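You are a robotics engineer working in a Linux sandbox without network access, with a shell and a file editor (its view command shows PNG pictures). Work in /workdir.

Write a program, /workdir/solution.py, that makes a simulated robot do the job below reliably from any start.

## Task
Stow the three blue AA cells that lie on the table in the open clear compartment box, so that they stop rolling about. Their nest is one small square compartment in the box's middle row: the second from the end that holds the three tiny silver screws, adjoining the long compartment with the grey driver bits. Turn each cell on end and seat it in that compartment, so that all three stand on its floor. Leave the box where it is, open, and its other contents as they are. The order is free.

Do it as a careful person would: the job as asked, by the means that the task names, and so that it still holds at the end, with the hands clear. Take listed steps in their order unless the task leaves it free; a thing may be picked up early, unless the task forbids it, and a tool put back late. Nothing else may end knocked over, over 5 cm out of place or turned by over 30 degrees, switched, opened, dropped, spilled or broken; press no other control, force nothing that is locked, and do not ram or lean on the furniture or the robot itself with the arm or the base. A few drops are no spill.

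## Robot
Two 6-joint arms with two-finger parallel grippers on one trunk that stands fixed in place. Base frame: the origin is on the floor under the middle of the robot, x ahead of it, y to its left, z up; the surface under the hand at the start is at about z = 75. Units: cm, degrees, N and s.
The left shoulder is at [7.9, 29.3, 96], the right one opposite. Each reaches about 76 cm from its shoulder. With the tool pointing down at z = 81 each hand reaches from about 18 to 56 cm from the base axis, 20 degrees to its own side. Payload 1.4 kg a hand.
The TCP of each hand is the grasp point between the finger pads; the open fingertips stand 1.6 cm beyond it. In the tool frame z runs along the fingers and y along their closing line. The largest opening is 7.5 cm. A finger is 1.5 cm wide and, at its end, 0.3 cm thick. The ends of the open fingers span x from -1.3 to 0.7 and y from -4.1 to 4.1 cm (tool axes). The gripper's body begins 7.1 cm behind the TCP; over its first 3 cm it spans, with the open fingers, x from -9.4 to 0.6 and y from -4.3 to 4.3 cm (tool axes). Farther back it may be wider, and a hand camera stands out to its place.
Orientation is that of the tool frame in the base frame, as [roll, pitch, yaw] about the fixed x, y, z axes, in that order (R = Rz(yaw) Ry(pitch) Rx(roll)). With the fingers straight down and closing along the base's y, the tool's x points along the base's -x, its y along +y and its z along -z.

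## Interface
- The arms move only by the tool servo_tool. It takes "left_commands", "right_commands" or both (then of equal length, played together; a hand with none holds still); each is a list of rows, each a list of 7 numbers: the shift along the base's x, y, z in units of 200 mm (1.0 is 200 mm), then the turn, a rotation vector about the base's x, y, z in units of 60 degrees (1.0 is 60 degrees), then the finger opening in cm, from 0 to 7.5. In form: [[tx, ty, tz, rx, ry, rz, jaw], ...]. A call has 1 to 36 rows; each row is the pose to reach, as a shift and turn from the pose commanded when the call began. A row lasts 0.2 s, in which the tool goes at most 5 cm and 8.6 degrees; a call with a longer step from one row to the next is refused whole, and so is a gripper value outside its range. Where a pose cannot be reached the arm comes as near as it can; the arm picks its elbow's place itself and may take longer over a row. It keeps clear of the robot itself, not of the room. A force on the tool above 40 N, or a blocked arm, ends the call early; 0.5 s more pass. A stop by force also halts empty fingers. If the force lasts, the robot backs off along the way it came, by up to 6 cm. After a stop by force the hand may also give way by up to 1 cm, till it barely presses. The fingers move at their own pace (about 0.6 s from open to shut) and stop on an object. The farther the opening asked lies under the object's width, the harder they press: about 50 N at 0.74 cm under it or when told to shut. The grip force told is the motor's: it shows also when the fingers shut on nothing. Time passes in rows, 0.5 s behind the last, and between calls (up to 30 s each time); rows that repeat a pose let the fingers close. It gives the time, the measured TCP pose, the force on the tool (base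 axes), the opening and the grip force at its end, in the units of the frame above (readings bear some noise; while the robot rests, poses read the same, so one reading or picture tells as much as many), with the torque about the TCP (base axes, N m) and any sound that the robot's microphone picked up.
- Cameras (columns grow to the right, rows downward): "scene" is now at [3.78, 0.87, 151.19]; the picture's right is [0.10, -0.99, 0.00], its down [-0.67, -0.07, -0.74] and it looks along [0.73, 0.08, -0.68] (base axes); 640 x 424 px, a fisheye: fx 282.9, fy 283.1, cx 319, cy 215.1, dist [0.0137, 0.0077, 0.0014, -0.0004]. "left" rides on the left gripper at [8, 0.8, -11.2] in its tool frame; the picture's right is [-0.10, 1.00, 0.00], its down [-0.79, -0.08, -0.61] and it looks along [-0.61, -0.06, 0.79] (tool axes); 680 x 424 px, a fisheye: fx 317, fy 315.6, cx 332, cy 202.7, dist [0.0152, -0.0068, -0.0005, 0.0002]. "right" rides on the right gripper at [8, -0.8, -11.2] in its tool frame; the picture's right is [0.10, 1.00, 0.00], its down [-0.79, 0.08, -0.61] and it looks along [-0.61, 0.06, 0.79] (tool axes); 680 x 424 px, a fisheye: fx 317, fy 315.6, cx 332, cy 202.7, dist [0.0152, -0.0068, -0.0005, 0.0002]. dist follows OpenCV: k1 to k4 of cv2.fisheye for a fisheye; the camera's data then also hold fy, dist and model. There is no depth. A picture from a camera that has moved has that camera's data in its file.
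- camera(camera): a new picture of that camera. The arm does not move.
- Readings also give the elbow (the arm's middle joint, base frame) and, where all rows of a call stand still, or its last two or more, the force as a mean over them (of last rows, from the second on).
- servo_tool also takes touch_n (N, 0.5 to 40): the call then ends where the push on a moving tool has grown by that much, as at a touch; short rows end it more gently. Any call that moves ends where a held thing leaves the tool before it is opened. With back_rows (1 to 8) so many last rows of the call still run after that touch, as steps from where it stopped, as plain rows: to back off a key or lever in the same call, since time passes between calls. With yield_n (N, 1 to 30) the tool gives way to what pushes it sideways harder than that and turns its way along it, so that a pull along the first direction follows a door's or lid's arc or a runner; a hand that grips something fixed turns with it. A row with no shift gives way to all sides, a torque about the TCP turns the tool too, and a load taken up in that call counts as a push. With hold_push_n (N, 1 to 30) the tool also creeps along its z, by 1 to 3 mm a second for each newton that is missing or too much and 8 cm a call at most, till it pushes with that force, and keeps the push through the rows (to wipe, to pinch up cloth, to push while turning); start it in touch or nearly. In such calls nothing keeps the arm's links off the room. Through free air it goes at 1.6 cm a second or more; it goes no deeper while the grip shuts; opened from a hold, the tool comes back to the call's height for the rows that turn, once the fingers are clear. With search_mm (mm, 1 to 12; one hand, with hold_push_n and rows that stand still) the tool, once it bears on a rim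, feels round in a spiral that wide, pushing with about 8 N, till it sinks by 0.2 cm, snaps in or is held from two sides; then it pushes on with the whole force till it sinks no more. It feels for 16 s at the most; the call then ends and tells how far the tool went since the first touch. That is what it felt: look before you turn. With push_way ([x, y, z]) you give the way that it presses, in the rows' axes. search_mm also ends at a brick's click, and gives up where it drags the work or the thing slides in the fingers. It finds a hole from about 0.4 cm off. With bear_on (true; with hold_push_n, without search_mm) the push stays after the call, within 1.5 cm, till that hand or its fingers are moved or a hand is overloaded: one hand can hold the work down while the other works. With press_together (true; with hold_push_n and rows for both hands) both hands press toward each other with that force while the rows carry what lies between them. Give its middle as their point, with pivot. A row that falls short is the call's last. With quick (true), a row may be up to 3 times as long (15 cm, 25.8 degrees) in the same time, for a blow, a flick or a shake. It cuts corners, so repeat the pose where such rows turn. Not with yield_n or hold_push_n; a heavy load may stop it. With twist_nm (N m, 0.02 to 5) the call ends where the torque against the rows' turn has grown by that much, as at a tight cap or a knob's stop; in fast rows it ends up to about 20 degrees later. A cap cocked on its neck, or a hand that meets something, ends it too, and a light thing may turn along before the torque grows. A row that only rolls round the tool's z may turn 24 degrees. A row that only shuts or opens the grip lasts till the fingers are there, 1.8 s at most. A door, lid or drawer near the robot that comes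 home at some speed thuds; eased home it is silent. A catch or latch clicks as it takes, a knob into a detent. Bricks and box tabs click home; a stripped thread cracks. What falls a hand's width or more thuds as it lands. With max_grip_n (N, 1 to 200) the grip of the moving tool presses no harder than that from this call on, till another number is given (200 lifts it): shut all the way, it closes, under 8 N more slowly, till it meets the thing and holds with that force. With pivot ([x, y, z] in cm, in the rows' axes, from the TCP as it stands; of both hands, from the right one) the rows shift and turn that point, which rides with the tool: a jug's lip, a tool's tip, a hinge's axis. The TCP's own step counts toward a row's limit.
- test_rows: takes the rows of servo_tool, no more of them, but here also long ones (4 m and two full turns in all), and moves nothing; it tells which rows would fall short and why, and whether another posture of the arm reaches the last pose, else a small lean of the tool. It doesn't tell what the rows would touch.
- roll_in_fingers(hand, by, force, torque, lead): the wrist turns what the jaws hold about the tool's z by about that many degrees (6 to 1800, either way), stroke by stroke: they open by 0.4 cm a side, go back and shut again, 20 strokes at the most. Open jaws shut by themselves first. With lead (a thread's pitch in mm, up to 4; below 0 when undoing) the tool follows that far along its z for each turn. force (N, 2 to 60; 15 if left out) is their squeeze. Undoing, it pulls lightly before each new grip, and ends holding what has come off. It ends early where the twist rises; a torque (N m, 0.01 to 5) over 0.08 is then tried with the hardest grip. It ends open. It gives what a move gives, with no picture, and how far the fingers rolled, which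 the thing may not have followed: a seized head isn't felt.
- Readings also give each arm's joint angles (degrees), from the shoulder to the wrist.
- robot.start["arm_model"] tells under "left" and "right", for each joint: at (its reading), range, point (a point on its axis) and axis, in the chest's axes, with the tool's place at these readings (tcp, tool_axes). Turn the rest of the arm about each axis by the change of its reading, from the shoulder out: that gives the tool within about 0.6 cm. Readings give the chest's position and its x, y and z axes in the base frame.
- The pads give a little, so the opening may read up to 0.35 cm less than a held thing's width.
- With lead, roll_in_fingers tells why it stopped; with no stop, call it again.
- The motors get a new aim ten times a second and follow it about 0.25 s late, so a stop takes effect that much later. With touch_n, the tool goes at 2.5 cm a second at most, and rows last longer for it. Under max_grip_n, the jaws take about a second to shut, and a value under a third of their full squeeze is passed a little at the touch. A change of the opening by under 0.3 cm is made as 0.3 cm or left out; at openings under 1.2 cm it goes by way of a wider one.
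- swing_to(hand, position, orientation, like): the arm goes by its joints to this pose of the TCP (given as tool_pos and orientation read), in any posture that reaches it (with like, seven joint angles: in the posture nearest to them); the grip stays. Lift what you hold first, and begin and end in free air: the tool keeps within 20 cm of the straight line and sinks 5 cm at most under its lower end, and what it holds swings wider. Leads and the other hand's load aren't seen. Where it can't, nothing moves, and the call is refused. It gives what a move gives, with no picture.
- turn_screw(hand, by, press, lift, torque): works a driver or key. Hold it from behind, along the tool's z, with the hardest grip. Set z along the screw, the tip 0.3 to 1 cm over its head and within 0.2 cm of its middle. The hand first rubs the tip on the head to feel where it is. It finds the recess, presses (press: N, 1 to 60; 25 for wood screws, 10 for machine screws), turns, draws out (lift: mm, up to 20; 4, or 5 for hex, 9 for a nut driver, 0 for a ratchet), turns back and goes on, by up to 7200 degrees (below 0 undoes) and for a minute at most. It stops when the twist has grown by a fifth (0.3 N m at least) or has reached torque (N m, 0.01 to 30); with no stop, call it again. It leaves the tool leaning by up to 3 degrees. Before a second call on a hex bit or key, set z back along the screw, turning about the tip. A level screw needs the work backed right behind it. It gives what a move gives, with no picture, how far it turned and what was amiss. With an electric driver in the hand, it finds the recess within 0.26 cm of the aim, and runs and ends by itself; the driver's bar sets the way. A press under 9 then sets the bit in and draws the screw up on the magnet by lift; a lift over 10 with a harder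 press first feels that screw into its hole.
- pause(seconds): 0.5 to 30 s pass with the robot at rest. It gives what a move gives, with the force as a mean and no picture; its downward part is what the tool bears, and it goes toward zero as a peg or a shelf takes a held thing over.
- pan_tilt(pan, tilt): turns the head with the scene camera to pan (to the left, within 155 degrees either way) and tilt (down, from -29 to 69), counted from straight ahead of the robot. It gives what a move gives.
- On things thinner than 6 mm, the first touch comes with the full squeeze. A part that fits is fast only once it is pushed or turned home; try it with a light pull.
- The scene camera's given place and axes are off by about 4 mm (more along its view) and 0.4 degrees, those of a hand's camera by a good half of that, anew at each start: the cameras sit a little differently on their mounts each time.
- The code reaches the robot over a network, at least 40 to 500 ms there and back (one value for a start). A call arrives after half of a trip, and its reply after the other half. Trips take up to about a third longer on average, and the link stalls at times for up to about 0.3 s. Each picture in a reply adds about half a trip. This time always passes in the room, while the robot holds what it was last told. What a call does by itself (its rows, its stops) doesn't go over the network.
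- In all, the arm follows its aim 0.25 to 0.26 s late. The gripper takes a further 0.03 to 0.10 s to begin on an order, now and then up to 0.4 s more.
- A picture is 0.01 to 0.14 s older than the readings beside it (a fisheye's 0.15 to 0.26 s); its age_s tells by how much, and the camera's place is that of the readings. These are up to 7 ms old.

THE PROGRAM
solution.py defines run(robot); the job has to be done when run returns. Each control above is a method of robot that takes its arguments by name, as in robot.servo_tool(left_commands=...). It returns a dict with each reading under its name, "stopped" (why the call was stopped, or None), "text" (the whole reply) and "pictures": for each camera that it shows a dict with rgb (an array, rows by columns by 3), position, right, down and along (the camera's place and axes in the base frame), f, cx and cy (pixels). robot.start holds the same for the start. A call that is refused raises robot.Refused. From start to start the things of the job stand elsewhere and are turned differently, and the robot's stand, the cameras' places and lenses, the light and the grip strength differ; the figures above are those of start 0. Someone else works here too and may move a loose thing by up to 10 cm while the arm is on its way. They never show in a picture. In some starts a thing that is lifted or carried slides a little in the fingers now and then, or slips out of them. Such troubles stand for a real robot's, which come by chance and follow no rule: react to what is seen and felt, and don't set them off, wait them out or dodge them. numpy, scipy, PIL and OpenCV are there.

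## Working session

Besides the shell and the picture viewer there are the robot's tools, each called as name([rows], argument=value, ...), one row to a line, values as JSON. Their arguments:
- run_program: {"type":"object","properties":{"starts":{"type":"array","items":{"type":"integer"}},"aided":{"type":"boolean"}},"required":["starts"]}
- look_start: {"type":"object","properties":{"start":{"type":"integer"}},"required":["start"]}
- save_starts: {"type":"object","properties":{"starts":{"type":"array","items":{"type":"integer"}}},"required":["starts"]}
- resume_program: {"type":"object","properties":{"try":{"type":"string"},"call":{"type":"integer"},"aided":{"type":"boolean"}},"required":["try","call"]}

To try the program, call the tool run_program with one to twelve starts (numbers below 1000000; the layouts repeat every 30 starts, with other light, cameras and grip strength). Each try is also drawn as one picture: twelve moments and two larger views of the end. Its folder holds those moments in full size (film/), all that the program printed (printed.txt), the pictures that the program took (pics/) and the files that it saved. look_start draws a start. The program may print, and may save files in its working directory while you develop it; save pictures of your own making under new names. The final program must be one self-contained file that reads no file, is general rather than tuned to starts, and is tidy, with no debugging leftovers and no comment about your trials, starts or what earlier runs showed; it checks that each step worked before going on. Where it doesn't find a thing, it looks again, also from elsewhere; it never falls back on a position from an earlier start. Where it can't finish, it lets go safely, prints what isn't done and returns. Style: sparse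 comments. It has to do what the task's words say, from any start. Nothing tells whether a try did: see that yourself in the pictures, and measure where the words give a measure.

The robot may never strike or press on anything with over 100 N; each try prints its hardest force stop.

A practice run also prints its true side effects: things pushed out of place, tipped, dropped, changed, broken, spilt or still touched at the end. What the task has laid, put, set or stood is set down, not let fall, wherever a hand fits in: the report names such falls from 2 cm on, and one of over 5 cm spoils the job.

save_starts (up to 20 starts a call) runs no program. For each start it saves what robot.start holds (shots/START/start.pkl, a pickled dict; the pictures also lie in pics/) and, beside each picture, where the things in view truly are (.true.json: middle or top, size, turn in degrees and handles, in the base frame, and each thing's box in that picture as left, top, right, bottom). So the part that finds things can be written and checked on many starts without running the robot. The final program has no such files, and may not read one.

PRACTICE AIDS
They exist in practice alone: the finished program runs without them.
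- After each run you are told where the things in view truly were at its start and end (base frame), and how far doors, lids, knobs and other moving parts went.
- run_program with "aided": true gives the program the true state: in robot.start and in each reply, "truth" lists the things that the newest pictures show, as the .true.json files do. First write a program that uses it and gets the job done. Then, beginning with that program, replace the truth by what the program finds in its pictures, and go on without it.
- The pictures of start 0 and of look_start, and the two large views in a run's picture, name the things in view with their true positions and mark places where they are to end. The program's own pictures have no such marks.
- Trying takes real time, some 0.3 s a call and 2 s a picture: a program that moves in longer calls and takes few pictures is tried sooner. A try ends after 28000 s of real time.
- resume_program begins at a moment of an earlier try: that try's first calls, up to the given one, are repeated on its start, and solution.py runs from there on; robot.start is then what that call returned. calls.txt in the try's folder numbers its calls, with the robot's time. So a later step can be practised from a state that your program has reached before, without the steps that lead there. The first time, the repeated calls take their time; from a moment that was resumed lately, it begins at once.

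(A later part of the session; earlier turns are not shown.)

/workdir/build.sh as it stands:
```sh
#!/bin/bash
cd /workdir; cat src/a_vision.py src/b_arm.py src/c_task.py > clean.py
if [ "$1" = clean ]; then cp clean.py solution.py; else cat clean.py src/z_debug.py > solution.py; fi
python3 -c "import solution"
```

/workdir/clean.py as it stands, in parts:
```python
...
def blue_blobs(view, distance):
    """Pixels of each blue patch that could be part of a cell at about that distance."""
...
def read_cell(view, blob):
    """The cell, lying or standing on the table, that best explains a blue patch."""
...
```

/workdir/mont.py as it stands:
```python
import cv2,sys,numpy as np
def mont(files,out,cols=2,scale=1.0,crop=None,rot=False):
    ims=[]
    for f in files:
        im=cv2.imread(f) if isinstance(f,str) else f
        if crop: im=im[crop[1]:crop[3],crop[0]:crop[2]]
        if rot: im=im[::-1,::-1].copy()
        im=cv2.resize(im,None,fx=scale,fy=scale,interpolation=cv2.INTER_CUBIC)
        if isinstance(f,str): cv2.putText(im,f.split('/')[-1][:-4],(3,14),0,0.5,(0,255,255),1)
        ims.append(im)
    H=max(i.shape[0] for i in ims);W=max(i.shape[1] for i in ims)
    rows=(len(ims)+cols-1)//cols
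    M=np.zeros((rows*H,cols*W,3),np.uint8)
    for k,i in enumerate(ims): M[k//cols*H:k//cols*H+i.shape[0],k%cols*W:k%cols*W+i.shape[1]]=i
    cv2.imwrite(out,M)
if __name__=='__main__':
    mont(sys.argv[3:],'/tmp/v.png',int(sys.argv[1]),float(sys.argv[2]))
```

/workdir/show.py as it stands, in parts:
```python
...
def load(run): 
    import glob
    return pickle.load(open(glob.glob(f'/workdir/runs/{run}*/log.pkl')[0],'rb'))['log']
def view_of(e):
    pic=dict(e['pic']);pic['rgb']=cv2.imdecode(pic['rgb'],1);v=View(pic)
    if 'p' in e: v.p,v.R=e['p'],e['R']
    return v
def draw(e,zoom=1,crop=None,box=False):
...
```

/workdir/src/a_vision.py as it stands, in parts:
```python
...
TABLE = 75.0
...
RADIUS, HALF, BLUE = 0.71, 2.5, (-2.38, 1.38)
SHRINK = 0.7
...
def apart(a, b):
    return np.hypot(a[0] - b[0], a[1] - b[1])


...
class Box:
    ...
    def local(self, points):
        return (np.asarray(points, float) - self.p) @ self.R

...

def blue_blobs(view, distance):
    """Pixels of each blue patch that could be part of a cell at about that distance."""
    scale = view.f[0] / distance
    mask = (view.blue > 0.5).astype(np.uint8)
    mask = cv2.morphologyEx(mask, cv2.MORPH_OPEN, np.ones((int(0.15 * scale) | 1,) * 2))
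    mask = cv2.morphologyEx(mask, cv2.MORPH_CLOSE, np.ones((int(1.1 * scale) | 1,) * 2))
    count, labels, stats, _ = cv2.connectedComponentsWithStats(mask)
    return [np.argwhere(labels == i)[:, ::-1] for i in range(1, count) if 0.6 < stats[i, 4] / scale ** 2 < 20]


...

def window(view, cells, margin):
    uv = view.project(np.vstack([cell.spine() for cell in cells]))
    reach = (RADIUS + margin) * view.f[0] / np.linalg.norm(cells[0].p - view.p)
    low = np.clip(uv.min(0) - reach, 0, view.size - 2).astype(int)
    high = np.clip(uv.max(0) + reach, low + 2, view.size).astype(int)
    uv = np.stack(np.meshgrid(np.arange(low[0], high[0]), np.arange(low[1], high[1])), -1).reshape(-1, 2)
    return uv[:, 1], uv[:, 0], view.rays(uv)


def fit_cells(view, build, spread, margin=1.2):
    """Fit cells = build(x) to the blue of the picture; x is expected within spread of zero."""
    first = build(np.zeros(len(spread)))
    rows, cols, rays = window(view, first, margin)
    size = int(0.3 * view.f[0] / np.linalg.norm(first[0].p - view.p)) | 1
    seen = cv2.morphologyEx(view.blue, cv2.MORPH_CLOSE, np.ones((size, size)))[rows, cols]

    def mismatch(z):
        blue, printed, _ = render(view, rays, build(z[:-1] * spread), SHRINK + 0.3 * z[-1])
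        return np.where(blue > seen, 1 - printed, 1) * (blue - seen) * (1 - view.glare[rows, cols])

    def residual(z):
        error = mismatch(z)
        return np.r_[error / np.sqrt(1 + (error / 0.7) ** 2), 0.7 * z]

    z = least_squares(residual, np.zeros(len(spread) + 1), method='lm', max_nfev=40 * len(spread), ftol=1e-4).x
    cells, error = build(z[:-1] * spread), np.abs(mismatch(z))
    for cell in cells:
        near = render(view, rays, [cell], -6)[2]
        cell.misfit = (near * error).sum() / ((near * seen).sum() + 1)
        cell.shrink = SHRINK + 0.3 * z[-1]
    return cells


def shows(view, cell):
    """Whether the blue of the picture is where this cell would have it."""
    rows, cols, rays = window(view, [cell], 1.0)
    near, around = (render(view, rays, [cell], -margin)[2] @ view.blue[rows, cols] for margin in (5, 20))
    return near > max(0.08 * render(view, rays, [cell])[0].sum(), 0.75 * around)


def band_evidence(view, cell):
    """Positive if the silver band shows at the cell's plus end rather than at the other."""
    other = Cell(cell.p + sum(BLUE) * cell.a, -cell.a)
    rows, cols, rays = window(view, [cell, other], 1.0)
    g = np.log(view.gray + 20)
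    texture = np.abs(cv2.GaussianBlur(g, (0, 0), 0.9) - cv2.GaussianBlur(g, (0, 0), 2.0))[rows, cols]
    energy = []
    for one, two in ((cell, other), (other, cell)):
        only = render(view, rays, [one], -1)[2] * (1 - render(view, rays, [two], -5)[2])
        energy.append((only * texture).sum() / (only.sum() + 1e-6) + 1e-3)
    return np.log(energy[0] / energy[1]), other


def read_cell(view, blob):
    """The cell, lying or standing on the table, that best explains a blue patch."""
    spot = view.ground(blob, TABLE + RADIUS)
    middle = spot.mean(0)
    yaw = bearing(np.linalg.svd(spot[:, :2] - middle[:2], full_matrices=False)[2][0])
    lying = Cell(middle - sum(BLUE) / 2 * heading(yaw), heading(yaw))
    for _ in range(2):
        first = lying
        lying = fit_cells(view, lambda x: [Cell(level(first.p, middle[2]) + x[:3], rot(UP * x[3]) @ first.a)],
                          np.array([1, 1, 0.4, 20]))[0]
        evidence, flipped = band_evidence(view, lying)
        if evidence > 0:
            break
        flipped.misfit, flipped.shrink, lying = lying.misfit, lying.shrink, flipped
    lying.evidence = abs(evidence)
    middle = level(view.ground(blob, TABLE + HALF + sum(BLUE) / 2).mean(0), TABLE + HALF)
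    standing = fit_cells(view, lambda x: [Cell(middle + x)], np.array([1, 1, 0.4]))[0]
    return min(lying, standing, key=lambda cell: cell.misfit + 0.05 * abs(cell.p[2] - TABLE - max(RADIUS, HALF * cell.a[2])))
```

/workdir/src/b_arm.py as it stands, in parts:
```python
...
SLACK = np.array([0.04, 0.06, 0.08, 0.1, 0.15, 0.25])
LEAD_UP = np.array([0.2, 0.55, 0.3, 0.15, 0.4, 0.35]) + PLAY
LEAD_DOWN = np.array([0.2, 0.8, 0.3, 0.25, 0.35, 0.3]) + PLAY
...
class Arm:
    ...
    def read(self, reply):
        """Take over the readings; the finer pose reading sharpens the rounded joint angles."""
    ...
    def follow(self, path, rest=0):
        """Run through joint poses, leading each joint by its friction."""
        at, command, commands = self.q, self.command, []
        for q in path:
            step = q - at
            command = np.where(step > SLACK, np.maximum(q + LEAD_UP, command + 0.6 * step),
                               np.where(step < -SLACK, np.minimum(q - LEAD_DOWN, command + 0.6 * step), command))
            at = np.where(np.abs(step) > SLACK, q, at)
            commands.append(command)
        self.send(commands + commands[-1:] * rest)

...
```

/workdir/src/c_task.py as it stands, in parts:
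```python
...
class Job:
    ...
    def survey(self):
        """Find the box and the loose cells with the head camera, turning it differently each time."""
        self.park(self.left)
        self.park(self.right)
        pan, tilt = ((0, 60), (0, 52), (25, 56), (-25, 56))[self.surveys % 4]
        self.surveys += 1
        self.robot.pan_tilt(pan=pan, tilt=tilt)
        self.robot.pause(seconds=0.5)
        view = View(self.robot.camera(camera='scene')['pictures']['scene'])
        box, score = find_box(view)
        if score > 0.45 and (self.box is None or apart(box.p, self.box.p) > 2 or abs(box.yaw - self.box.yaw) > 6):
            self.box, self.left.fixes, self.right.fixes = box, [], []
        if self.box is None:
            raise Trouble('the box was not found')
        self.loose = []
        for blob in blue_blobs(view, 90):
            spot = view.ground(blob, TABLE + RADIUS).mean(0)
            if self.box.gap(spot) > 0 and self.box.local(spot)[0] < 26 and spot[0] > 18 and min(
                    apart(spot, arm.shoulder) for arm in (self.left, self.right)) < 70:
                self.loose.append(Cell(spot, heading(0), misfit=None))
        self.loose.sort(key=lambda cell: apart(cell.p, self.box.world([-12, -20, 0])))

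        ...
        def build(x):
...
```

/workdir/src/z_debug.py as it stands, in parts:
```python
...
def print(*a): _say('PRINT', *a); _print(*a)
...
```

```bash
cd /workdir; cat runs/011_start6/dbg.txt
```

```text
[7 10s] survey [50.66 -5.34  0.  ] -1.0 [array([ -7.54, -18.82]), array([-7.9 , 29.04]), array([ 4.67, 27.95]), array([-4.85, 78.21])]
[23 49s] cal right [16. 16. 15. 18. 15. 18. 14.] [-0.24  0.12  0.42] 6
[25 54s] obs r off 16.2 loc [ -8.39 -18.59  75.73] yaw 63 lean 90 mis 0.06 ev 2.4 err [0.21 0.21 0.03] yaw 63.0 tilt 0
[30 64s] grip 0 1.3 tip [ -8.76 -19.31  75.08]
[30 64s] carry r [ -6.   -20.    75.71] yaw -90 tilt -47 held [-0.44 -0.    1.69]
[38 83s] down [0.05 0.02 0.24] [ 0.36  0.56 -0.2 ]
[39 84s] grip 4.5 4.5 tip [ -5.96 -19.34  78.58]
[40 86s] plan [-0.65 -0.7 ] [-1. -1.] (np.float64(-1.0), 20)
[42 91s] PRINT trouble: the cell is not where it was
[43 94s] grip 4.5 4.5 tip [ -6.39 -20.    81.52]
[49 102s] survey [50.66 -5.34  0.  ] -1.0 [array([-7.93, 29.21]), array([ 4.44, 27.88])]
[59 126s] cal left [15. 14. 10. 16. 15.] [-0.23  0.08  0.  ] 3
[61 132s] obs l off 16.1 loc [-8.3  28.96 75.78] yaw 70 lean 90 mis 0.06 ev 2.5 err [0.2  0.26 0.08] yaw 71.0 tilt 0
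[71 159s] obs l off 7.0 loc [-9.98 22.21 75.66] yaw 70 lean 90 mis 0.06 ev 2.7 err [ 0.22  0.41 -0.04] yaw 71.0 tilt 44
[73 162s] obs l off 0.3 loc [-10.04  21.9   75.65] yaw 70 lean 90 mis 0.04 ev 5.2 err [ 0.16  0.1  -0.05] yaw 71.0 tilt 44
[82 183s] grip 0 1.3 tip [-10.35  21.09  75.09]
[82 183s] carry r [ -6.   -20.    75.71] yaw -90 tilt -47 held [-0.44 -0.    1.78]
[90 206s] PRINT trouble: right arm stopped: fell short
[91 207s] grip 4.5 4.46 tip [ -6.8  -19.69  77.67]
[92 209s] Traceback (most recent call last):
  File "solution.py", line 1058, in work
    self.advance(self.loose[0])
    ~~~~~~~~~~~~^^^^^^^^^^^^^^^
  File "solution.py", line 1042, in advance
    return self.stand(cell, plan) if plan else self.bring_round(cell)
           ~~~~~~~~~~^^^^^^^^^^^^
  File "solution.py", line 952, in stand
    self.set_down(self.right, cell, held, *plan)
    ~~~~~~~~~~~~~^^^^^^^^^^^^^^^^^^^^^^^^^^^^^^^
  File "solution.py", line 1112, in g
    r = f(s, *a, **k)
  File "solution.py", line 925, in set_down
    arm.touch_down(*hand_over(held, spot, TABLE, yaw, tilt))
    ~~~~~~~~~~~~~~^^^^^^^^^^^^^^^^^^^^^^^^^^^^^^^^^^^^^^^^^^
  File "solution.py", line 1112, in g
    r = f(s, *a, **k)
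  File "solution.py", line 544, in touch_down
    self.move(p - depth * UP, R, step=1.0)
    ~~~~~~~~~^^^^^^^^^^^^^^^^^^^^^^^^^^^^^
  File "solution.py", line 526, in move
    self.follow(path)
    ~~~~~~~~~~~^^^^^^
  File "solution.py", line 493, in follow
    self.send(commands + commands[-1:] * rest)
    ~~~~~~~~~^^^^^^^^^^^^^^^^^^^^^^^^^^^^^^^^^
  File "solution.py", line 1112, in g
    r = f(s, *a, **k)
  File "solution.py", line 482, in send
    raise Trouble(f"{self.name} arm stopped: {reply['stopped'] or 'fell short'}")
<run_path>.Trouble: right arm stopped: fell short

During handling of the above exception, another exception occurred:

Traceback (most recent call last):
  File "solution.py", line 1143, in run
    try: _run(_Rb(robot))
         ~~~~^^^^^^^^^^^^
  File "solution.py", line 1070, in run
    job.work()
    ~~~~~~~~^^
  File "solution.py", line 1064, in work
    self.let_go()
    ~~~~~~~~~~~^^
  File "solution.py", line 1048, in let_go
    self.park(arm)
    ~~~~~~~~~^^^^^
  File "solution.py", line 727, in park
    arm.follow(arm.sweep(arm.q, q))
    ~~~~~~~~~~^^^^^^^^^^^^^^^^^^^^^
  File "solution.py", line 493, in follow
    self.send(commands + commands[-1:] * rest)
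    ~~~~~~~~~^^^^^^^^^^^^^^^^^^^^^^^^^^^^^^^^^
  File "solution.py", line 1112, in g
    r = f(s, *a, **k)
  File "solution.py", line 477, in send
    reply = self.robot.servo_tool(**{self.name + '_commands': rows})
  File "solution.py", line 1089, in g
    rep = f(**k); _L['n'] += 1; _L['t'] = rep.get('time_s', _L['t']); s._tr(rep)
Refused: row 1 steps farther than a row can; nothing moved

[92 209s] end cpu 7
```

```bash
cd /workdir; python3 show.py 011; python3 show.py 011 42 61 63 71; cat > calls.py <<'EOF'
import pickle,sys,glob,numpy as np
np.set_printoptions(suppress=True,precision=1,linewidth=200)
C=pickle.load(open(glob.glob(f'/workdir/runs/{sys.argv[1]}*/log.pkl')[0],'rb'))['calls']
for n,name,k,cmd,mot,(p,R),o in C:
    if int(sys.argv[2])<=n<=int(sys.argv[3]): print(n,name[0],k,'cmd',cmd,'cmd-mot',cmd-mot,'p',p.round(2),o)
EOF
python3 calls.py 011 30 40;  python3 calls.py 011 82 92
```

```text
[(7, 's'), (9, 'r'), (11, 'r'), (13, 'r'), (15, 'r'), (17, 'r'), (19, 'r'), (21, 'r'), (23, 'r'), (25, 'r'), (27, 'r'), (42, 'r'), (49, 's'), (51, 'l'), (53, 'l'), (55, 'l'), (57, 'l'), (59, 'l'), (61, 'l'), (66, 'r'), (71, 'l'), (73, 'l'), (78, 'r')]
30 r 2 cmd [ -3.9  30.7 127.    3.2  51.3 -58.5] cmd-mot [ 0.1  0.5  0.3 -0.3  0.3 -0.1] p [ 41.3 -25.1  76.7] 1.3
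32 r 46 cmd [-16.3  55.2  86.7  56.1  45.3  68.2] cmd-mot [-0.3  0.9 -0.8  0.8 -0.9 -0.6] p [ 44.3 -26.2  80.9] 1.3
33 r 3 cmd [-16.3  57.5  86.4  53.4  45.   68.1] cmd-mot [-0.2  0.9 -0.6 -0.  -0.6 -0.1] p [ 44.4 -26.2  79.7] 1.3
34 r 1 cmd [-15.6  57.7  86.4  53.9  45.   68.9] cmd-mot [ 0.2  0.8 -0.3  0.2 -0.6  0.2] p [ 44.5 -26.2  79.6] 1.3
35 r 1 cmd [-15.6  57.7  87.3  53.9  45.   68.9] cmd-mot [ 0.2  0.5  0.5 -0.1 -0.5  0.3] p [ 44.3 -26.1  79.4] 1.3
36 r 2 cmd [-15.6  58.   87.3  52.9  46.2  68.9] cmd-mot [ 0.2  0.7  0.2 -0.3  0.7  0.1] p [ 44.3 -26.1  79.2] 1.3
37 r 1 cmd [-15.6  58.4  86.6  52.6  46.3  68.9] cmd-mot [ 0.2  0.7  0.2 -1.4  0.8  0.2] p [ 44.4 -26.2  79.2] 1.3
38 r 1 cmd [-15.8  57.6  86.4  53.9  45.5  68.7] cmd-mot [ 0.1 -0.1 -0.  -0.2  0.1  0. ] p [ 44.4 -26.1  79.2] 1.3
39 r 2 cmd [-15.8  57.6  86.4  53.9  45.5  68.7] cmd-mot [ 0.1 -0.1 -0.  -0.2  0.   0. ] p [ 44.4 -26.1  79.2] 4.5
40 r 4 cmd [-16.4  50.9  85.7  60.6  45.5  68.7] cmd-mot [-0.2 -0.6  0.   0.   0.  -0.1] p [ 44.5 -26.2  84. ] 4.5
82 r 2 cmd [ 49.9  55.   82.    0.1  75.6 -12.4] cmd-mot [ 0.2  0.8 -0.3 -0.7  0.2  0.1] p [40.5 15.3 76.7] 1.3
84 r 61 cmd [-16.4  55.2  86.6  56.4  45.3  68.1] cmd-mot [-0.2  0.8 -1.1  1.3 -0.7 -0.8] p [ 44.3 -26.3  80.9] 1.3
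85 r 3 cmd [-16.4  57.4  86.1  53.7  45.2  67.9] cmd-mot [-0.2  1.5 -0.4 -0.7  1.  -0.5] p [ 44.8 -26.2  80.6] 1.3
86 r 1 cmd [-16.4  58.   87.2  53.4  46.2  67.9] cmd-mot [-0.1  1.8  0.2 -0.6  3.1 -0.3] p [ 44.7 -26.   80.5] 1.3
87 r 1 cmd [-15.7  58.4  87.2  53.4  47.8  68.8] cmd-mot [ 0.3  2.   0.4 -0.7  4.4  0.3] p [ 44.8 -26.   80.5] 1.3
88 r 1 cmd [-15.6  58.7  87.2  53.4  49.2  68.8] cmd-mot [ 0.4  2.1  0.7 -1.   5.7  0.2] p [ 44.8 -26.   80.4] 1.3
89 r 6 cmd [-15.6  59.2  87.4  52.8  50.6  68.8] cmd-mot [ 0.4  2.7  0.8 -1.5  7.1  0.1] p [ 44.7 -26.   80.4] 1.3
91 r 2 cmd [-16.   56.8  86.4  54.5  43.6  68.3] cmd-mot [-0.  -1.4 -0.2 -0.2 -4.5  0.8] p [ 43.6 -26.5  78.4] 4.46
92 r 5 cmd [-16.5  44.5  82.8  71.2  43.6  68.3] cmd-mot [-0.5 -2.4 -4.   3.9 -7.9  0.2] p [ 42.3 -26.6  85.8] 4.5
```

View /tmp/v.png

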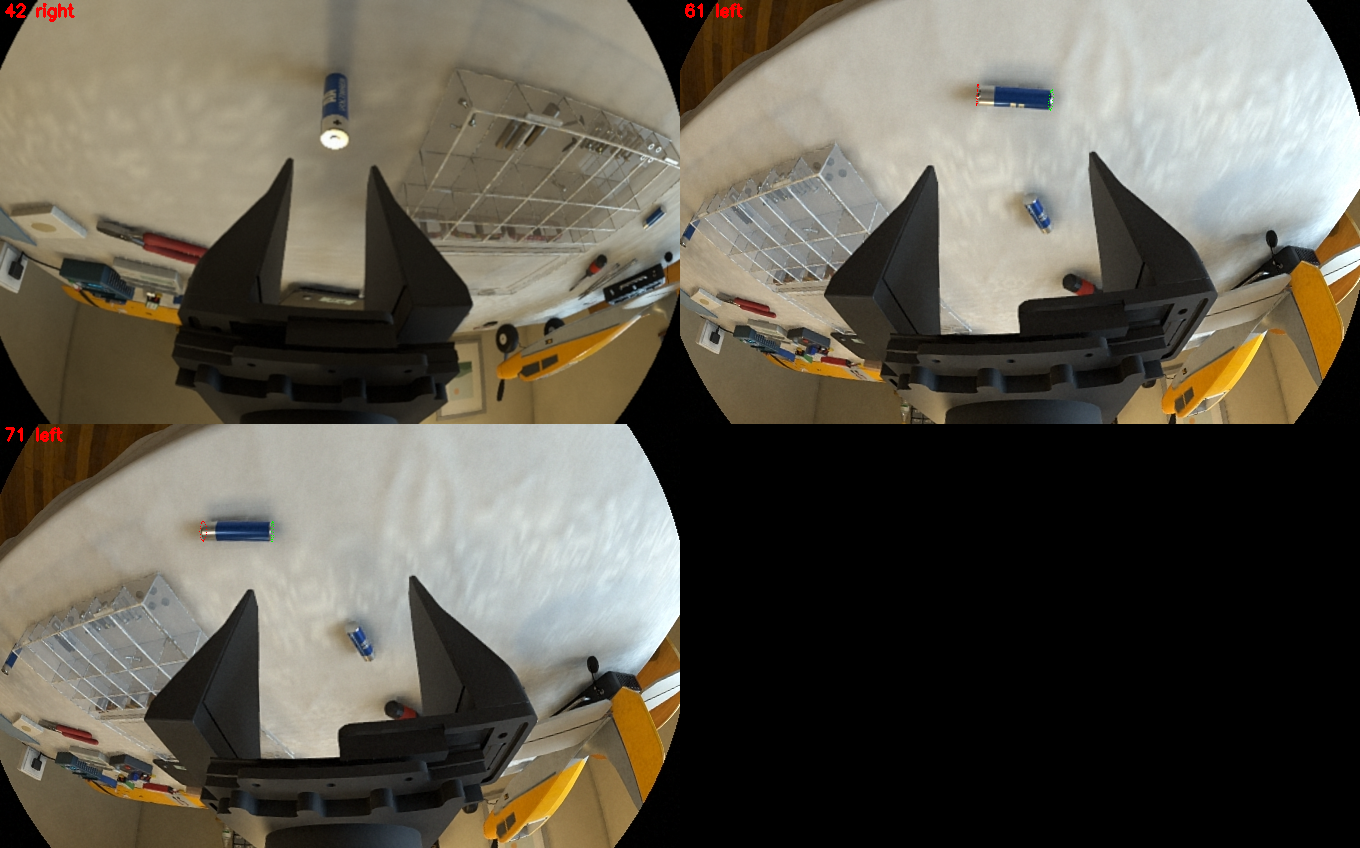

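```bash
cd /workdir; cat > t22.py <<'EOF'
from show import *
np.set_printoptions(suppress=True,precision=2,linewidth=200)
L=load('011');e=[e for e in L if e['n']==42][0];v=view_of(e)
print(e['truth'],e['box'])
for b in blue_blobs(v,np.linalg.norm(v.p-[44.4,-25.3,77.5])):
    c=read_cell(v,b);print(len(b),c.p,c.a,c.misfit,c.shrink)
    if len(b)>300:e['cells']=[(c.p,c.a)]
a=draw(e,5,(280,50,400,170));b=cv2.resize((v.blue[50:170,280:400]*255).astype(np.uint8),None,fx=5,fy=5)
top=np.hstack([a,np.dstack([b]*3)])
e=[e for e in L if e['n']==66][0];e['cells']=[e for e in L if e['n']==61][0]['cells']
bot=np.zeros((424,1200,3),np.uint8);bot[:,:680]=draw(e)
cv2.imwrite('/tmp/v.png',np.vstack([top,bot])[...,::-1]);print(v.white,v.p)
EOF
python3 t22.py; python3 calls.py 011 62 70
```

```text
[{'name': 'aa battery', 'centre': [56.2, 23.1, 75.7], 'size': [5.0, 1.4, 1.5], 'yaw': -169.0, 'tilt': 0, 'foot_top_z': [75.0, 76.4]}, {'name': 'aa battery', 'centre': [45.5, -25.1, 77.5], 'size': [5.0, 1.4, 1.5], 'yaw': -123.0, 'tilt': 90, 'foot_top_z': [75.0, 80.0]}, {'name': 'aa battery', 'centre': [43.3, 23.7, 75.7], 'size': [5.0, 1.4, 1.5], 'yaw': 71.0, 'tilt': 0, 'foot_top_z': [75.0, 76.4]}, {'name': 'compartment box', 'centre': [51.8, -5.0, 76.9], 'size': [26.4, 18.0, 3.9], 'yaw': 90.0, 'tilt': 0, 'foot_top_z': [75.0, 78.9]}] {'p': array([50.66, -5.34,  0.  ]), 'yaw': np.float64(-1.0), 'R': array([[ 1.  ,  0.02,  0.  ],
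       [-0.02,  1.  ,  0.  ],
       [ 0.  ,  0.  ,  1.  ]])}
553 [ 44.57 -25.16  77.11] [0. 0. 1.] 0.33034678811770085 1.1973843461687026
253 [100.77 -79.84  76.66] [-0.15 -0.99  0.  ] 0.4614389257635818 0.06818911952867557
[163. 153. 130.] [ 32.94 -25.75  90.83]
62 l 2 cmd [ 10.3  17.6 101.1  43.7  90.7   2.2] cmd-mot [-0.2 -0.8 -0.2 -0.2  0.3 -0.1] p [41.9 23.6 89.1] 7.49
63 l 10 cmd [-27.4  -3.7 108.6  68.4  89.5 -26.3] cmd-mot [-0.4 -0.5  0.5 -0.1 -0.2 -0.3] p [27.  41.9 97.2] 7.49
65 r 31 cmd [53.3 67.5 47.7 21.1 77.4 -9.4] cmd-mot [ 0.1  1.7 -2.1  0.2 -0.4  0.2] p [42.  22.2 80.4] 3.6
67 r 4 cmd [52.5 63.8 34.8 38.3 77.4 -9.4] cmd-mot [-0.2  0.6 -0.7  1.2 -0.2  0.2] p [42.1 22.4 89. ] 3.6
68 r 30 cmd [-25.2   5.1 101.4  73.   91.  -23.3] cmd-mot [-0.2 -0.6  0.7  0.2  0.5 -0.2] p [ 27.1 -42.   97.2] 7.49
70 l 11 cmd [ 11.6  21.1 107.3  35.1  90.6   3. ] cmd-mot [ 0.4  0.2 -0.2 -0.   0.2  0.6] p [41.6 23.4 85. ] 7.49
```

View /tmp/v.png

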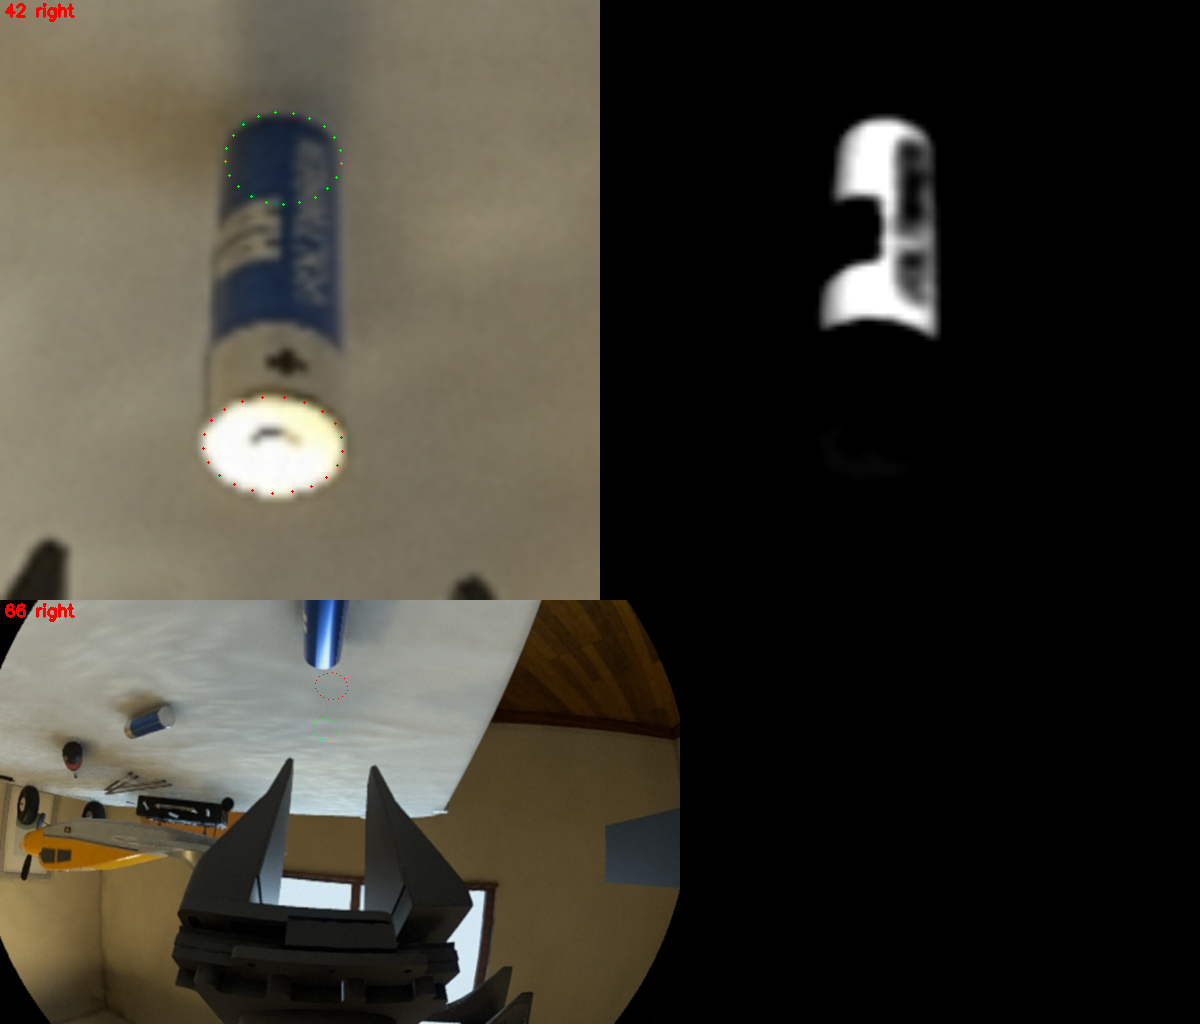

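```bash
cd /workdir; python3 - <<'EOF'
s=open('src/a_vision.py').read()
old=s[s.index("def blue_blobs"):s.index("def window")]
new='''def blue_blobs(view, distance, strength=0.5, smallest=0.6):
    """Pixels of each blue patch that could be part of a cell at about that distance."""
    scale = view.f[0] / distance
    mask = (view.blue > strength).astype(np.uint8)
    mask = cv2.morphologyEx(mask, cv2.MORPH_OPEN, np.ones((int(0.12 * scale) | 1,) * 2))
    mask = cv2.morphologyEx(mask, cv2.MORPH_CLOSE, np.ones((int(1.1 * scale) | 1,) * 2))
    count, labels, stats, _ = cv2.connectedComponentsWithStats(mask)
    return [np.argwhere(labels == i)[:, ::-1] for i in range(1, count) if smallest < stats[i, 4] / scale ** 2 < 30]


def render(view, rays, cells, shrink=0.0):
    """Soft masks along the given rays: the cells' blue and their whole outline."""
    blue = outline = np.zeros(len(rays))
    for cell in sorted(cells, key=lambda c: -np.linalg.norm(c.p - view.p)):
        offset = view.p - cell.p
        pixel = np.linalg.norm(offset) / view.f[0]
        cos, side = rays @ cell.a, np.cross(rays, cell.a)
        sin = np.linalg.norm(side, axis=1) + 1e-6
        miss = np.abs(side @ offset) / sin
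        closest = (offset @ cell.a - (rays @ offset) * cos) / sin ** 2
        chord = cos / sin * np.sqrt(np.maximum(RADIUS ** 2 - miss ** 2, 0))

        def soft(*margins):
            return np.prod([0.5 + 0.5 * np.tanh(m / pixel - shrink) for m in margins], axis=0)

        hit = closest - chord
        whole = soft(RADIUS - miss, (HALF + np.abs(chord) - np.abs(closest)) * sin)
        blue = blue * (1 - whole) + soft(RADIUS - miss, (hit - BLUE[0]) * sin, (BLUE[1] - hit) * sin)
        outline = np.maximum(outline, whole)
    return blue, outline


'''
s=s.replace(old,new)
old=s[s.index("def fit_cells"):s.index("def shows")]
new='''def fit_cells(view, build, spread, margin=1.2):
    """Fit cells = build(x) to the blue of the picture; x is expected within spread of zero."""
    first = build(np.zeros(len(spread)))
    rows, cols, rays = window(view, first, margin)
    seen, clear = view.blue[rows, cols], 1 - view.glare[rows, cols]
    # Print and highlights leave holes within a patch's outline.
    holes = np.zeros_like(view.glare)
    for blob in blue_blobs(view, np.linalg.norm(first[0].p - view.p), 0.4):
        cv2.fillConvexPoly(holes, cv2.convexHull(blob.astype(np.int32)), 1)
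    missing = 1 - 0.85 * holes[rows, cols]

    def mismatch(z):
        blue = render(view, rays, build(z[:-1] * spread), SHRINK + 0.3 * z[-1])[0]
        return np.where(blue > seen, missing, 1) * (blue - seen) * clear

    def residual(z):
        error = mismatch(z)
        return np.r_[error / np.sqrt(1 + (error / 0.7) ** 2), 1.5 * z]

    z = least_squares(residual, np.zeros(len(spread) + 1), method='lm', max_nfev=40 * len(spread), ftol=1e-4).x
    cells, error = build(z[:-1] * spread), np.abs(mismatch(z))
    for cell in cells:
        cell.misfit = render(view, rays, [cell], -6)[1] @ error / (render(view, rays, [cell])[0] @ clear + 1)
    return cells


'''
s=s.replace(old,new)
s=s.replace("-margin)[2]","-margin)[1]").replace("[one], -1)[2] * (1 - render(view, rays, [two], -5)[2])","[one], -1)[1] * (1 - render(view, rays, [two], -5)[1])")
s=s.replace("flipped.misfit, flipped.shrink, lying = lying.misfit, lying.shrink, flipped","flipped.misfit, lying = lying.misfit, flipped")
s=s.replace("np.array([1, 1, 0.4, 20])","np.array([1, 1, 0.1, 20])").replace("np.array([1, 1, 0.4]))[0]","np.array([1, 1, 0.05]))[0]")
s=s.replace("key=lambda cell: cell.misfit + 0.05 * abs(cell.p[2] - TABLE - max(RADIUS, HALF * cell.a[2])))","key=lambda cell: cell.misfit + 0.1 * abs(cell.p[2] - TABLE - max(RADIUS, HALF * cell.a[2])))")
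open('src/a_vision.py','w').write(s)

s=open('src/b_arm.py').read()
s=s.replace("""            at = np.where(np.abs(step) > SLACK, q, at)
""","""            command = np.clip(command, q - LEAD_DOWN - 1, q + LEAD_UP + 1)
            at = np.where(np.abs(step) > SLACK, q, at)
""")
open('src/b_arm.py','w').write(s)
s=open('src/c_task.py').read()
s=s.replace("for blob in blue_blobs(view, 90):","for blob in blue_blobs(view, 90, 0.25, 0.4):")
s=s.replace("""spot[0] > 18 and min(
                    apart(spot, arm.shoulder) for arm in (self.left, self.right)) < 70:""","""spot[0] > 18 and abs(self.box.local(spot)[1]) < 48:""")
open('src/c_task.py','w').write(s)
EOF
./build.sh; sed -i 's/,c.shrink//' t22.py; python3 t22.py | tail -3
```

```text
553 [ 44.28 -25.18  77.49] [0. 0. 1.] 0.16404311738962793
253 [ 94.64 -73.74  77.5 ] [0. 0. 1.] 1.3021589894440075
[163. 153. 130.] [ 32.94 -25.75  90.83]
```

run_program(starts=[6], aided=true)

```text
start 6: the program ran to its end; ended at 293 s after 157 calls; force stops 0; side effects: none; picture: runs/012_start6/film.png
truly, at the start (base frame, cm): aa battery middle [56.2, 23.1, 75.7], turned -169.0 degrees; spare compartment top [52.9, -11.6, 75.2], turned 90.0 degrees; aa battery middle [43.2, -23.8, 75.7], turned 63.0 degrees; aa battery middle [43.3, 23.7, 75.7], turned 71.0 degrees; bit holder middle [45.9, -10.1, 75.6], turned 88.0 degrees; cross driver bit middle [47.1, -11.4, 75.5], turned -92.0 degrees; flat driver bit middle [47.1, -12.4, 75.5], turned -90.0 degrees; steel bolt middle [45.5, -3.9, 75.4], turned -83.0 degrees; steel bolt middle [45.7, -2.8, 75.4], turned 94.0 degrees; steel bolt middle [45.8, -1.3, 75.4], turned 89.0 degrees; compartment box middle [51.8, -5.0, 76.9], turned 90.0 degrees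; servo lead hank middle [59.6, -8.9, 76.4], turned 90.0 degrees; servo lead hank middle [59.6, -15.2, 76.7], turned 90.0 degrees; servo lead hank middle [59.6, -1.0, 76.4], turned 90.0 degrees; compartment box lid middle [70.1, -5.0, 78.0], turned to 181.0 degrees (shut 0.0, open 181.0)
truly, at the end (base frame, cm): aa battery middle [56.2, 23.1, 75.7], turned -171.0 degrees; spare compartment top [52.8, -12.0, 75.2], turned 90.0 degrees; aa battery middle [51.7, -12.8, 77.7], turned 166.0 degrees; aa battery middle [53.7, -13.1, 77.7], turned 166.0 degrees; hex nut middle [46.1, 6.7, 75.4], turned 176.0 degrees; hex nut middle [44.5, 6.3, 75.4], turned 130.0 degrees; hex nut middle [46.1, 5.0, 75.4], turned 153.0 degrees; cross screwdriver middle [80.5, 30.6, 75.7], turned 120.0 degrees; hex nut middle [44.5, 4.6, 75.4], turned 107.0 degrees; nylon wing screw middle [45.6, 2.7, 75.5], turned -91.0 degrees; nylon wing screw middle [45.4, 1.8, 75.5], turned 91.0 degrees; nylon wing screw middle [45.6, 0.9, 75.5], turned -91.0 degrees; servo lead hank middle [59.5, -1.2, 76.4], turned 90.0 degrees; nylon wing screw middle [45.4, 0.0, 75.5], turned 91.0 degrees; wood screw middle [52.4, -3.4, 75.5], turned -19.0 degrees; zip bag middle [80.6, 34.4, 75.7]
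truly, parts that move: compartment box lid turns from 0 (shut) to 181 (open) degrees: 181 at the start, 181 to 181 on the way, 181 at the end; rudder turns from 0 (shut) to 25 (open) degrees: 0 at the start, 0 to 0 on the way, 0 at the end; left box catch turns from 0 (shut) to 80 (open) degrees: 80 at the start, 80 to 80 on the way, 80 at the end; right box catch turns from 0 (shut) to 80 (open) degrees: 80 at the start, 80 to 80 on the way, 80 at the end; kitchen scale tare button slides from 0 (shut) to 2 (open) mm: -0 at the start, -0 to -0 on the way, -0 at the end; elevator turns from 0 (shut) to 25 (open) degrees: -0 at the start, -0 to -0 on the way, -0 at the end
-1:] * rest)
    ~~~~~~~~~^^^^^^^^^^^^^^^^^^^^^^^^^^^^^^^^^
  File "solution.py", line 1113, in g
    r = f(s, *a, **k)
  File "solution.py", line 478, in send
    reply = self.robot.servo_tool(**{self.name + '_commands': rows})
  File "solution.py", line 1090, in g
    rep = f(**k); _L['n'] += 1; _L['t'] = rep.get('time_s', _L['t']); s._tr(rep)
           ~~~~~~~~~~~~^^
Refused: row 1 steps farther than a row can; nothing moved
```

```bash
cd /workdir; cat runs/012_start6/dbg.txt | cut -c1-190
```

```text
[7 10s] survey [50.8  -5.33  0.  ] 0.5 [array([ -8.14, -18.62]), array([-7.29, 29.18]), array([ 5.22, 27.87])]
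[23 49s] cal right [16. 16. 15. 18. 15. 18. 14.] [-0.24  0.12  0.42] 6
[25 54s] obs r off 15.6 loc [ -8.35 -18.59  75.7 ] yaw 64 lean 90 mis 0.05 ev 2.1 err [0.25 0.21 0.  ] yaw 63.0 tilt 0
[31 65s] grip 0 1.3 tip [ -8.72 -19.39  75.16]
[31 65s] carry r [ -6.   -20.    75.71] yaw -90 tilt -47 held [-0.39 -0.    1.8 ]
[38 83s] down [0.09 0.01 0.31] [ 0.17 -0.43  0.07]
[39 84s] grip 4.5 4.5 tip [ -5.93 -19.45  78.67]
[40 86s] plan [-0.65 -0.7 ] [-1. -1.] (np.float64(0.5), 20)
[42 91s] obs r off 0.1 loc [ -5.86 -20.09  77.49] yaw -180 lean 0 mis 0.15 ev 0.0 err [ 0.34  0.21 -0.01] yaw -161.0 tilt 90
[45 97s] grip 0 1.3 tip [ -6.29 -20.06  78.8 ]
[47 99s] held [0.54 0.05 3.44] d [-0.11  0.05  0.46] tilt 19.6 loc [ -5.74 -20.13  81.88] yaw -29 lean 0 mis 0.11 ev 0.0 err [ 0.56  0.27 -0.32] yaw 72.0 tilt 90
[50 104s] fix 16 [-0.29 -0.02  0.  ] [ 0.07 -0.19 -0.07]
[50 104s] held [0.44 0.09 3.52] d [-0.1   0.04  0.08] tilt 21.8 loc [ 0.4  -7.22 82.28] yaw -170 lean 2 mis 0.08 ev 0.0 err [ 0.4   0.18 -0.42] yaw 142.0 tilt 90
[53 108s] fix 16 [ 0.04 -0.01 -0.07] [ 0.04  0.05 -0.04]
[53 108s] held [0.37 0.1  3.67] d [-0.06  0.01  0.14] tilt 22.3 loc [ 0.66 -7.32 82.05] yaw -152 lean 1 mis 0.08 ev 0.0 err [ 0.46  0.18 -0.55] yaw 14.0 tilt 90
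[56 111s] fix 16 [ 0.02 -0.01  0.03] [-0.05  0.03  0.05]
[56 111s] held [0.32 0.11 3.79] d [-0.06  0.01  0.12] tilt 22.7 loc [ 0.64 -7.24 82.16] yaw -169 lean 0 mis 0.07 ev 0.0 err [ 0.64  0.16 -0.64] yaw 17.0 tilt 91
[58 113s] fix 16 [ 0.05 -0.01  0.05] [ 0.02 -0.07  0.06]
[63 119s] fix 16 [ 0.06 -0.01  0.02] [-0.   -0.01  0.08]
[73 132s] down [ 0.26  0.17 -0.49] [ 0.52 -0.78 -0.16]
[74 134s] grip 2.0 2.02 tip [-0.63 -7.46 79.12]
[77 138s] fix 16 [ 0.01 -0.02 -0.06] [-0.11  0.1   0.08]
[77 138s] seated [-0.73 -0.79] lean 1.6 mis 0.62 err [ 0.37  0.19 -0.  ] yaw 36.0 tilt 90
[90 168s] cal left [15. 13. 10. 15. 14.] [-0.22  0.09  0.01] 2
[92 173s] obs l off 16.6 loc [-8.2  28.9  75.68] yaw 72 lean 90 mis 0.05 ev 2.6 err [ 0.2   0.2  -0.02] yaw 71.0 tilt 0
[101 194s] grip 0 1.3 tip [-8.35 28.21 75.03]
[101 194s] carry r [ -6.   -20.    75.71] yaw -90 tilt -47 held [-0.36  0.    1.61]
[108 216s] down [ 0.12  0.02 -0.02] [ 0.3  -0.54 -0.08]
[109 217s] grip 4.5 4.5 tip [ -5.88 -19.33  78.22]
[110 219s] plan [0.65 0.75] [ 1.  -1.1] (np.float64(-9.5), 20)
[112 224s] obs r off 0.3 loc [ -5.75 -19.67  77.49] yaw -180 lean 0 mis 0.14 ev 0.0 err [ 0.05  0.03 -0.01] yaw -11.0 tilt 90
[115 229s] grip 0 1.3 tip [ -6.18 -19.55  78.75]
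[117 231s] held [0.59 0.05 2.97] d [-0.08  0.05 -0.01] tilt 21.3 loc [ -5.8  -19.62  82.28] yaw 167 lean 1 mis 0.06 ev 0.0 err [ 0.1   0.08 -0.02] yaw 70.0 tilt 91
[120 237s] fix 14 [-0.08  0.07  0.06] [ 0.09 -0.11 -0.07]
[120 237s] held [0.52 0.11 3.29] d [-0.06  0.06  0.32] tilt 19.6 loc [ 1.94 -5.77 83.25] yaw -16 lean 2 mis 0.11 ev 0.0 err [ 0.24  0.13 -0.45] yaw 15.0 tilt 91
[124 242s] fix 14 [-0.02 -0.02 -0.03] [0.03 0.04 0.05]
[124 242s] held [0.44 0.12 3.38] d [-0.08  0.01  0.08] tilt 20.9 loc [ 1.94 -5.79 83.34] yaw 177 lean 1 mis 0.09 ev 0.0 err [ 0.34  0.11 -0.46] yaw 98.0 tilt 91
[128 247s] fix 14 [ 0.01  0.01 -0.06] [-0.01 -0.01 -0.01]
[128 247s] held [0.39 0.13 3.55] d [-0.05  0.01  0.17] tilt 20.9 loc [ 1.94 -5.77 83.23] yaw -21 lean 0 mis 0.10 ev 0.0 err [ 0.44  0.13 -0.57] yaw 21.0 tilt 91
[133 254s] fix 14 [ 0.03 -0.07  0.01] [0.01 0.16 0.01]
[137 259s] fix 14 [0.01 0.02 0.03] [ 0.13 -0.01  0.01]
[145 270s] down [ 0.17 -0.06 -0.61] [-0.07 -0.5   0.16]
[146 272s] grip 2.0 1.98 tip [ 1.5  -7.61 78.85]
[149 275s] fix 13 [-0.    0.32 -0.04] [-0.11 -0.08 -0.11]
[149 275s] seated [-0.7  -0.82] lean 2.0 mis 0.67 err [ 0.5   0.06 -0.  ] yaw 166.0 tilt 90
[149 275s] seated [ 1.15 -1.1 ] lean 0.2 mis 0.23 err [ 0.35  0.08 -0.  ] yaw 166.0 tilt 90
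[154 287s] obs l off 1.8 loc [ 4.78 28.32 75.7 ] yaw -169 lean 90 mis 0.06 ev 2.4 err [ 0.28 -0.18  0.  ] yaw -169.0 tilt 0
[156 290s] obs l off 3.8 loc [ 8.53 27.81 75.71] yaw -169 lean 90 mis 0.14 ev 2.3 err [ 4.03 -0.69  0.01] yaw -171.0 tilt 13
[156 290s] Traceback (most recent call last):
  File "solution.py", line 1144, in run
    try: _run(_Rb(robot))
         ~~~~^^^^^^^^^^^^
  File "solution.py", line 1071, in run
    job.work()
    ~~~~~~~~^^
  File "solution.py", line 1059, in work
    self.advance(self.loose[0])
    ~~~~~~~~~~~~^^^^^^^^^^^^^^^
  File "solution.py", line 1039, in advance
    self.inspect(cell)
    ~~~~~~~~~~~~^^^^^^
  File "solution.py", line 849, in inspect
    self.travel(arm, p, R, WIDE)
    ~~~~~~~~~~~^^^^^^^^^^^^^^^^^
  File "solution.py", line 720, in travel
    arm.follow(ends[0][1:] + middle + ends[1][::-1][1:], rest=1)
    ~~~~~~~~~~^^^^^^^^^^^^^^^^^^^^^^^^^^^^^^^^^^^^^^^^^^^^^^^^^^
  File "solution.py", line 495, in follow
    self.send(commands + commands[-1:] * rest)
    ~~~~~~~~~^^^^^^^^^^^^^^^^^^^^^^^^^^^^^^^^^
  File "solution.py", line 1113, in g
    r = f(s, *a, **k)
  File "solution.py", line 478, in send
    reply = self.robot.servo_tool(**{self.name + '_commands': rows})
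  File "solution.py", line 1090, in g
    rep = f(**k); _L['n'] += 1; _L['t'] = rep.get('time_s', _L['t']); s._tr(rep)
           ~~~~~~~~~~~~^^
Refused: row 1 steps farther than a row can; nothing moved

[156 290s] end cpu 10
```

```bash
cd /workdir; python3 calls.py 012 137 160; python3 show.py 012 77 137 149 156 -b
```

```text
138 r 3 cmd [ 21.6  49.7  72.2  39.5 101.2  32.4] cmd-mot [ 0.1  0.4  0.5 -0.7  0.2 -0.2] p [ 52.1 -13.   81.6] 1.3
139 r 2 cmd [ 20.8  50.   72.6  38.8 100.3  32.4] cmd-mot [-0.2  0.5  0.4 -0.4 -0.  -0.1] p [ 52.1 -12.9  81.3] 1.3
140 r 1 cmd [ 20.8  50.2  72.8  38.4 101.2  32.4] cmd-mot [-0.2  0.7  0.2 -0.3  0.1 -0.1] p [ 52.2 -13.   81.1] 1.3
141 r 1 cmd [ 20.8  50.4  73.   38.  100.3  32.4] cmd-mot [-0.2  0.6  0.2 -0.5 -0.1 -0.1] p [ 52.  -12.9  80.7] 1.3
142 r 1 cmd [ 20.8  50.6  73.2  37.6 101.2  32.4] cmd-mot [-0.   0.6  0.2 -0.4  0.3 -0.1] p [ 52.1 -13.2  80.5] 1.3
143 r 1 cmd [ 21.6  50.8  73.2  37.2 101.2  32.4] cmd-mot [ 0.3  0.9  0.1 -0.2  0.2 -0.1] p [ 52.3 -13.   80.5] 1.3
144 r 1 cmd [ 21.7  51.1  73.6  36.7 101.2  32.4] cmd-mot [ 0.3  1.2  0.4 -0.4  0.3  0. ] p [ 52.3 -13.   80.5] 1.3
145 r 1 cmd [ 21.3  49.9  73.2  37.1 100.9  32.4] cmd-mot [ 0.1 -0.1  0.1 -0.2 -0.  -0.1] p [ 52.3 -13.   80.5] 1.3
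146 r 2 cmd [ 21.3  49.9  73.2  37.1 100.9  32.4] cmd-mot [ 0.1 -0.   0.  -0.   0.2 -0.1] p [ 52.3 -12.9  80.6] 1.98
147 r 6 cmd [ 21.3  47.4  70.8  41.2 100.9  32.4] cmd-mot [ 0.1 -1.  -0.5  0.5  0.1 -0.1] p [ 52.3 -12.9  82.5] 1.98
148 r 3 cmd [ 20.8  45.6  67.3  46.3 100.9  32.4] cmd-mot [-0.2 -1.4  0.2 -0.   0.  -0. ] p [ 52.4 -12.8  85.3] 7.49
150 r 2 cmd [ 20.7  44.8  60.7  53.9 100.9  32.4] cmd-mot [-0.1 -0.6 -1.   0.6  0.1  0. ] p [ 52.4 -12.7  88.8] 7.49
151 r 16 cmd [-25.6   1.9 104.5  72.7  90.2 -22.2] cmd-mot [-0.2 -0.5  0.7 -0.1 -0.2 -0.4] p [ 27.1 -42.   97.3] 7.49
153 l 15 cmd [ 9.7 52.1 56.7 54.6 89.5  0.6] cmd-mot [ 0.1  1.  -0.8  0.5  0.1  0.2] p [54.6 21.9 85.3] 7.49
155 l 5 cmd [ 6.2 73.  28.9 72.1 90.2 17.7] cmd-mot [-0.1  2.3 -1.2  3.6  0.2  0.3] p [56.6 23.  81.1] 3.6
```

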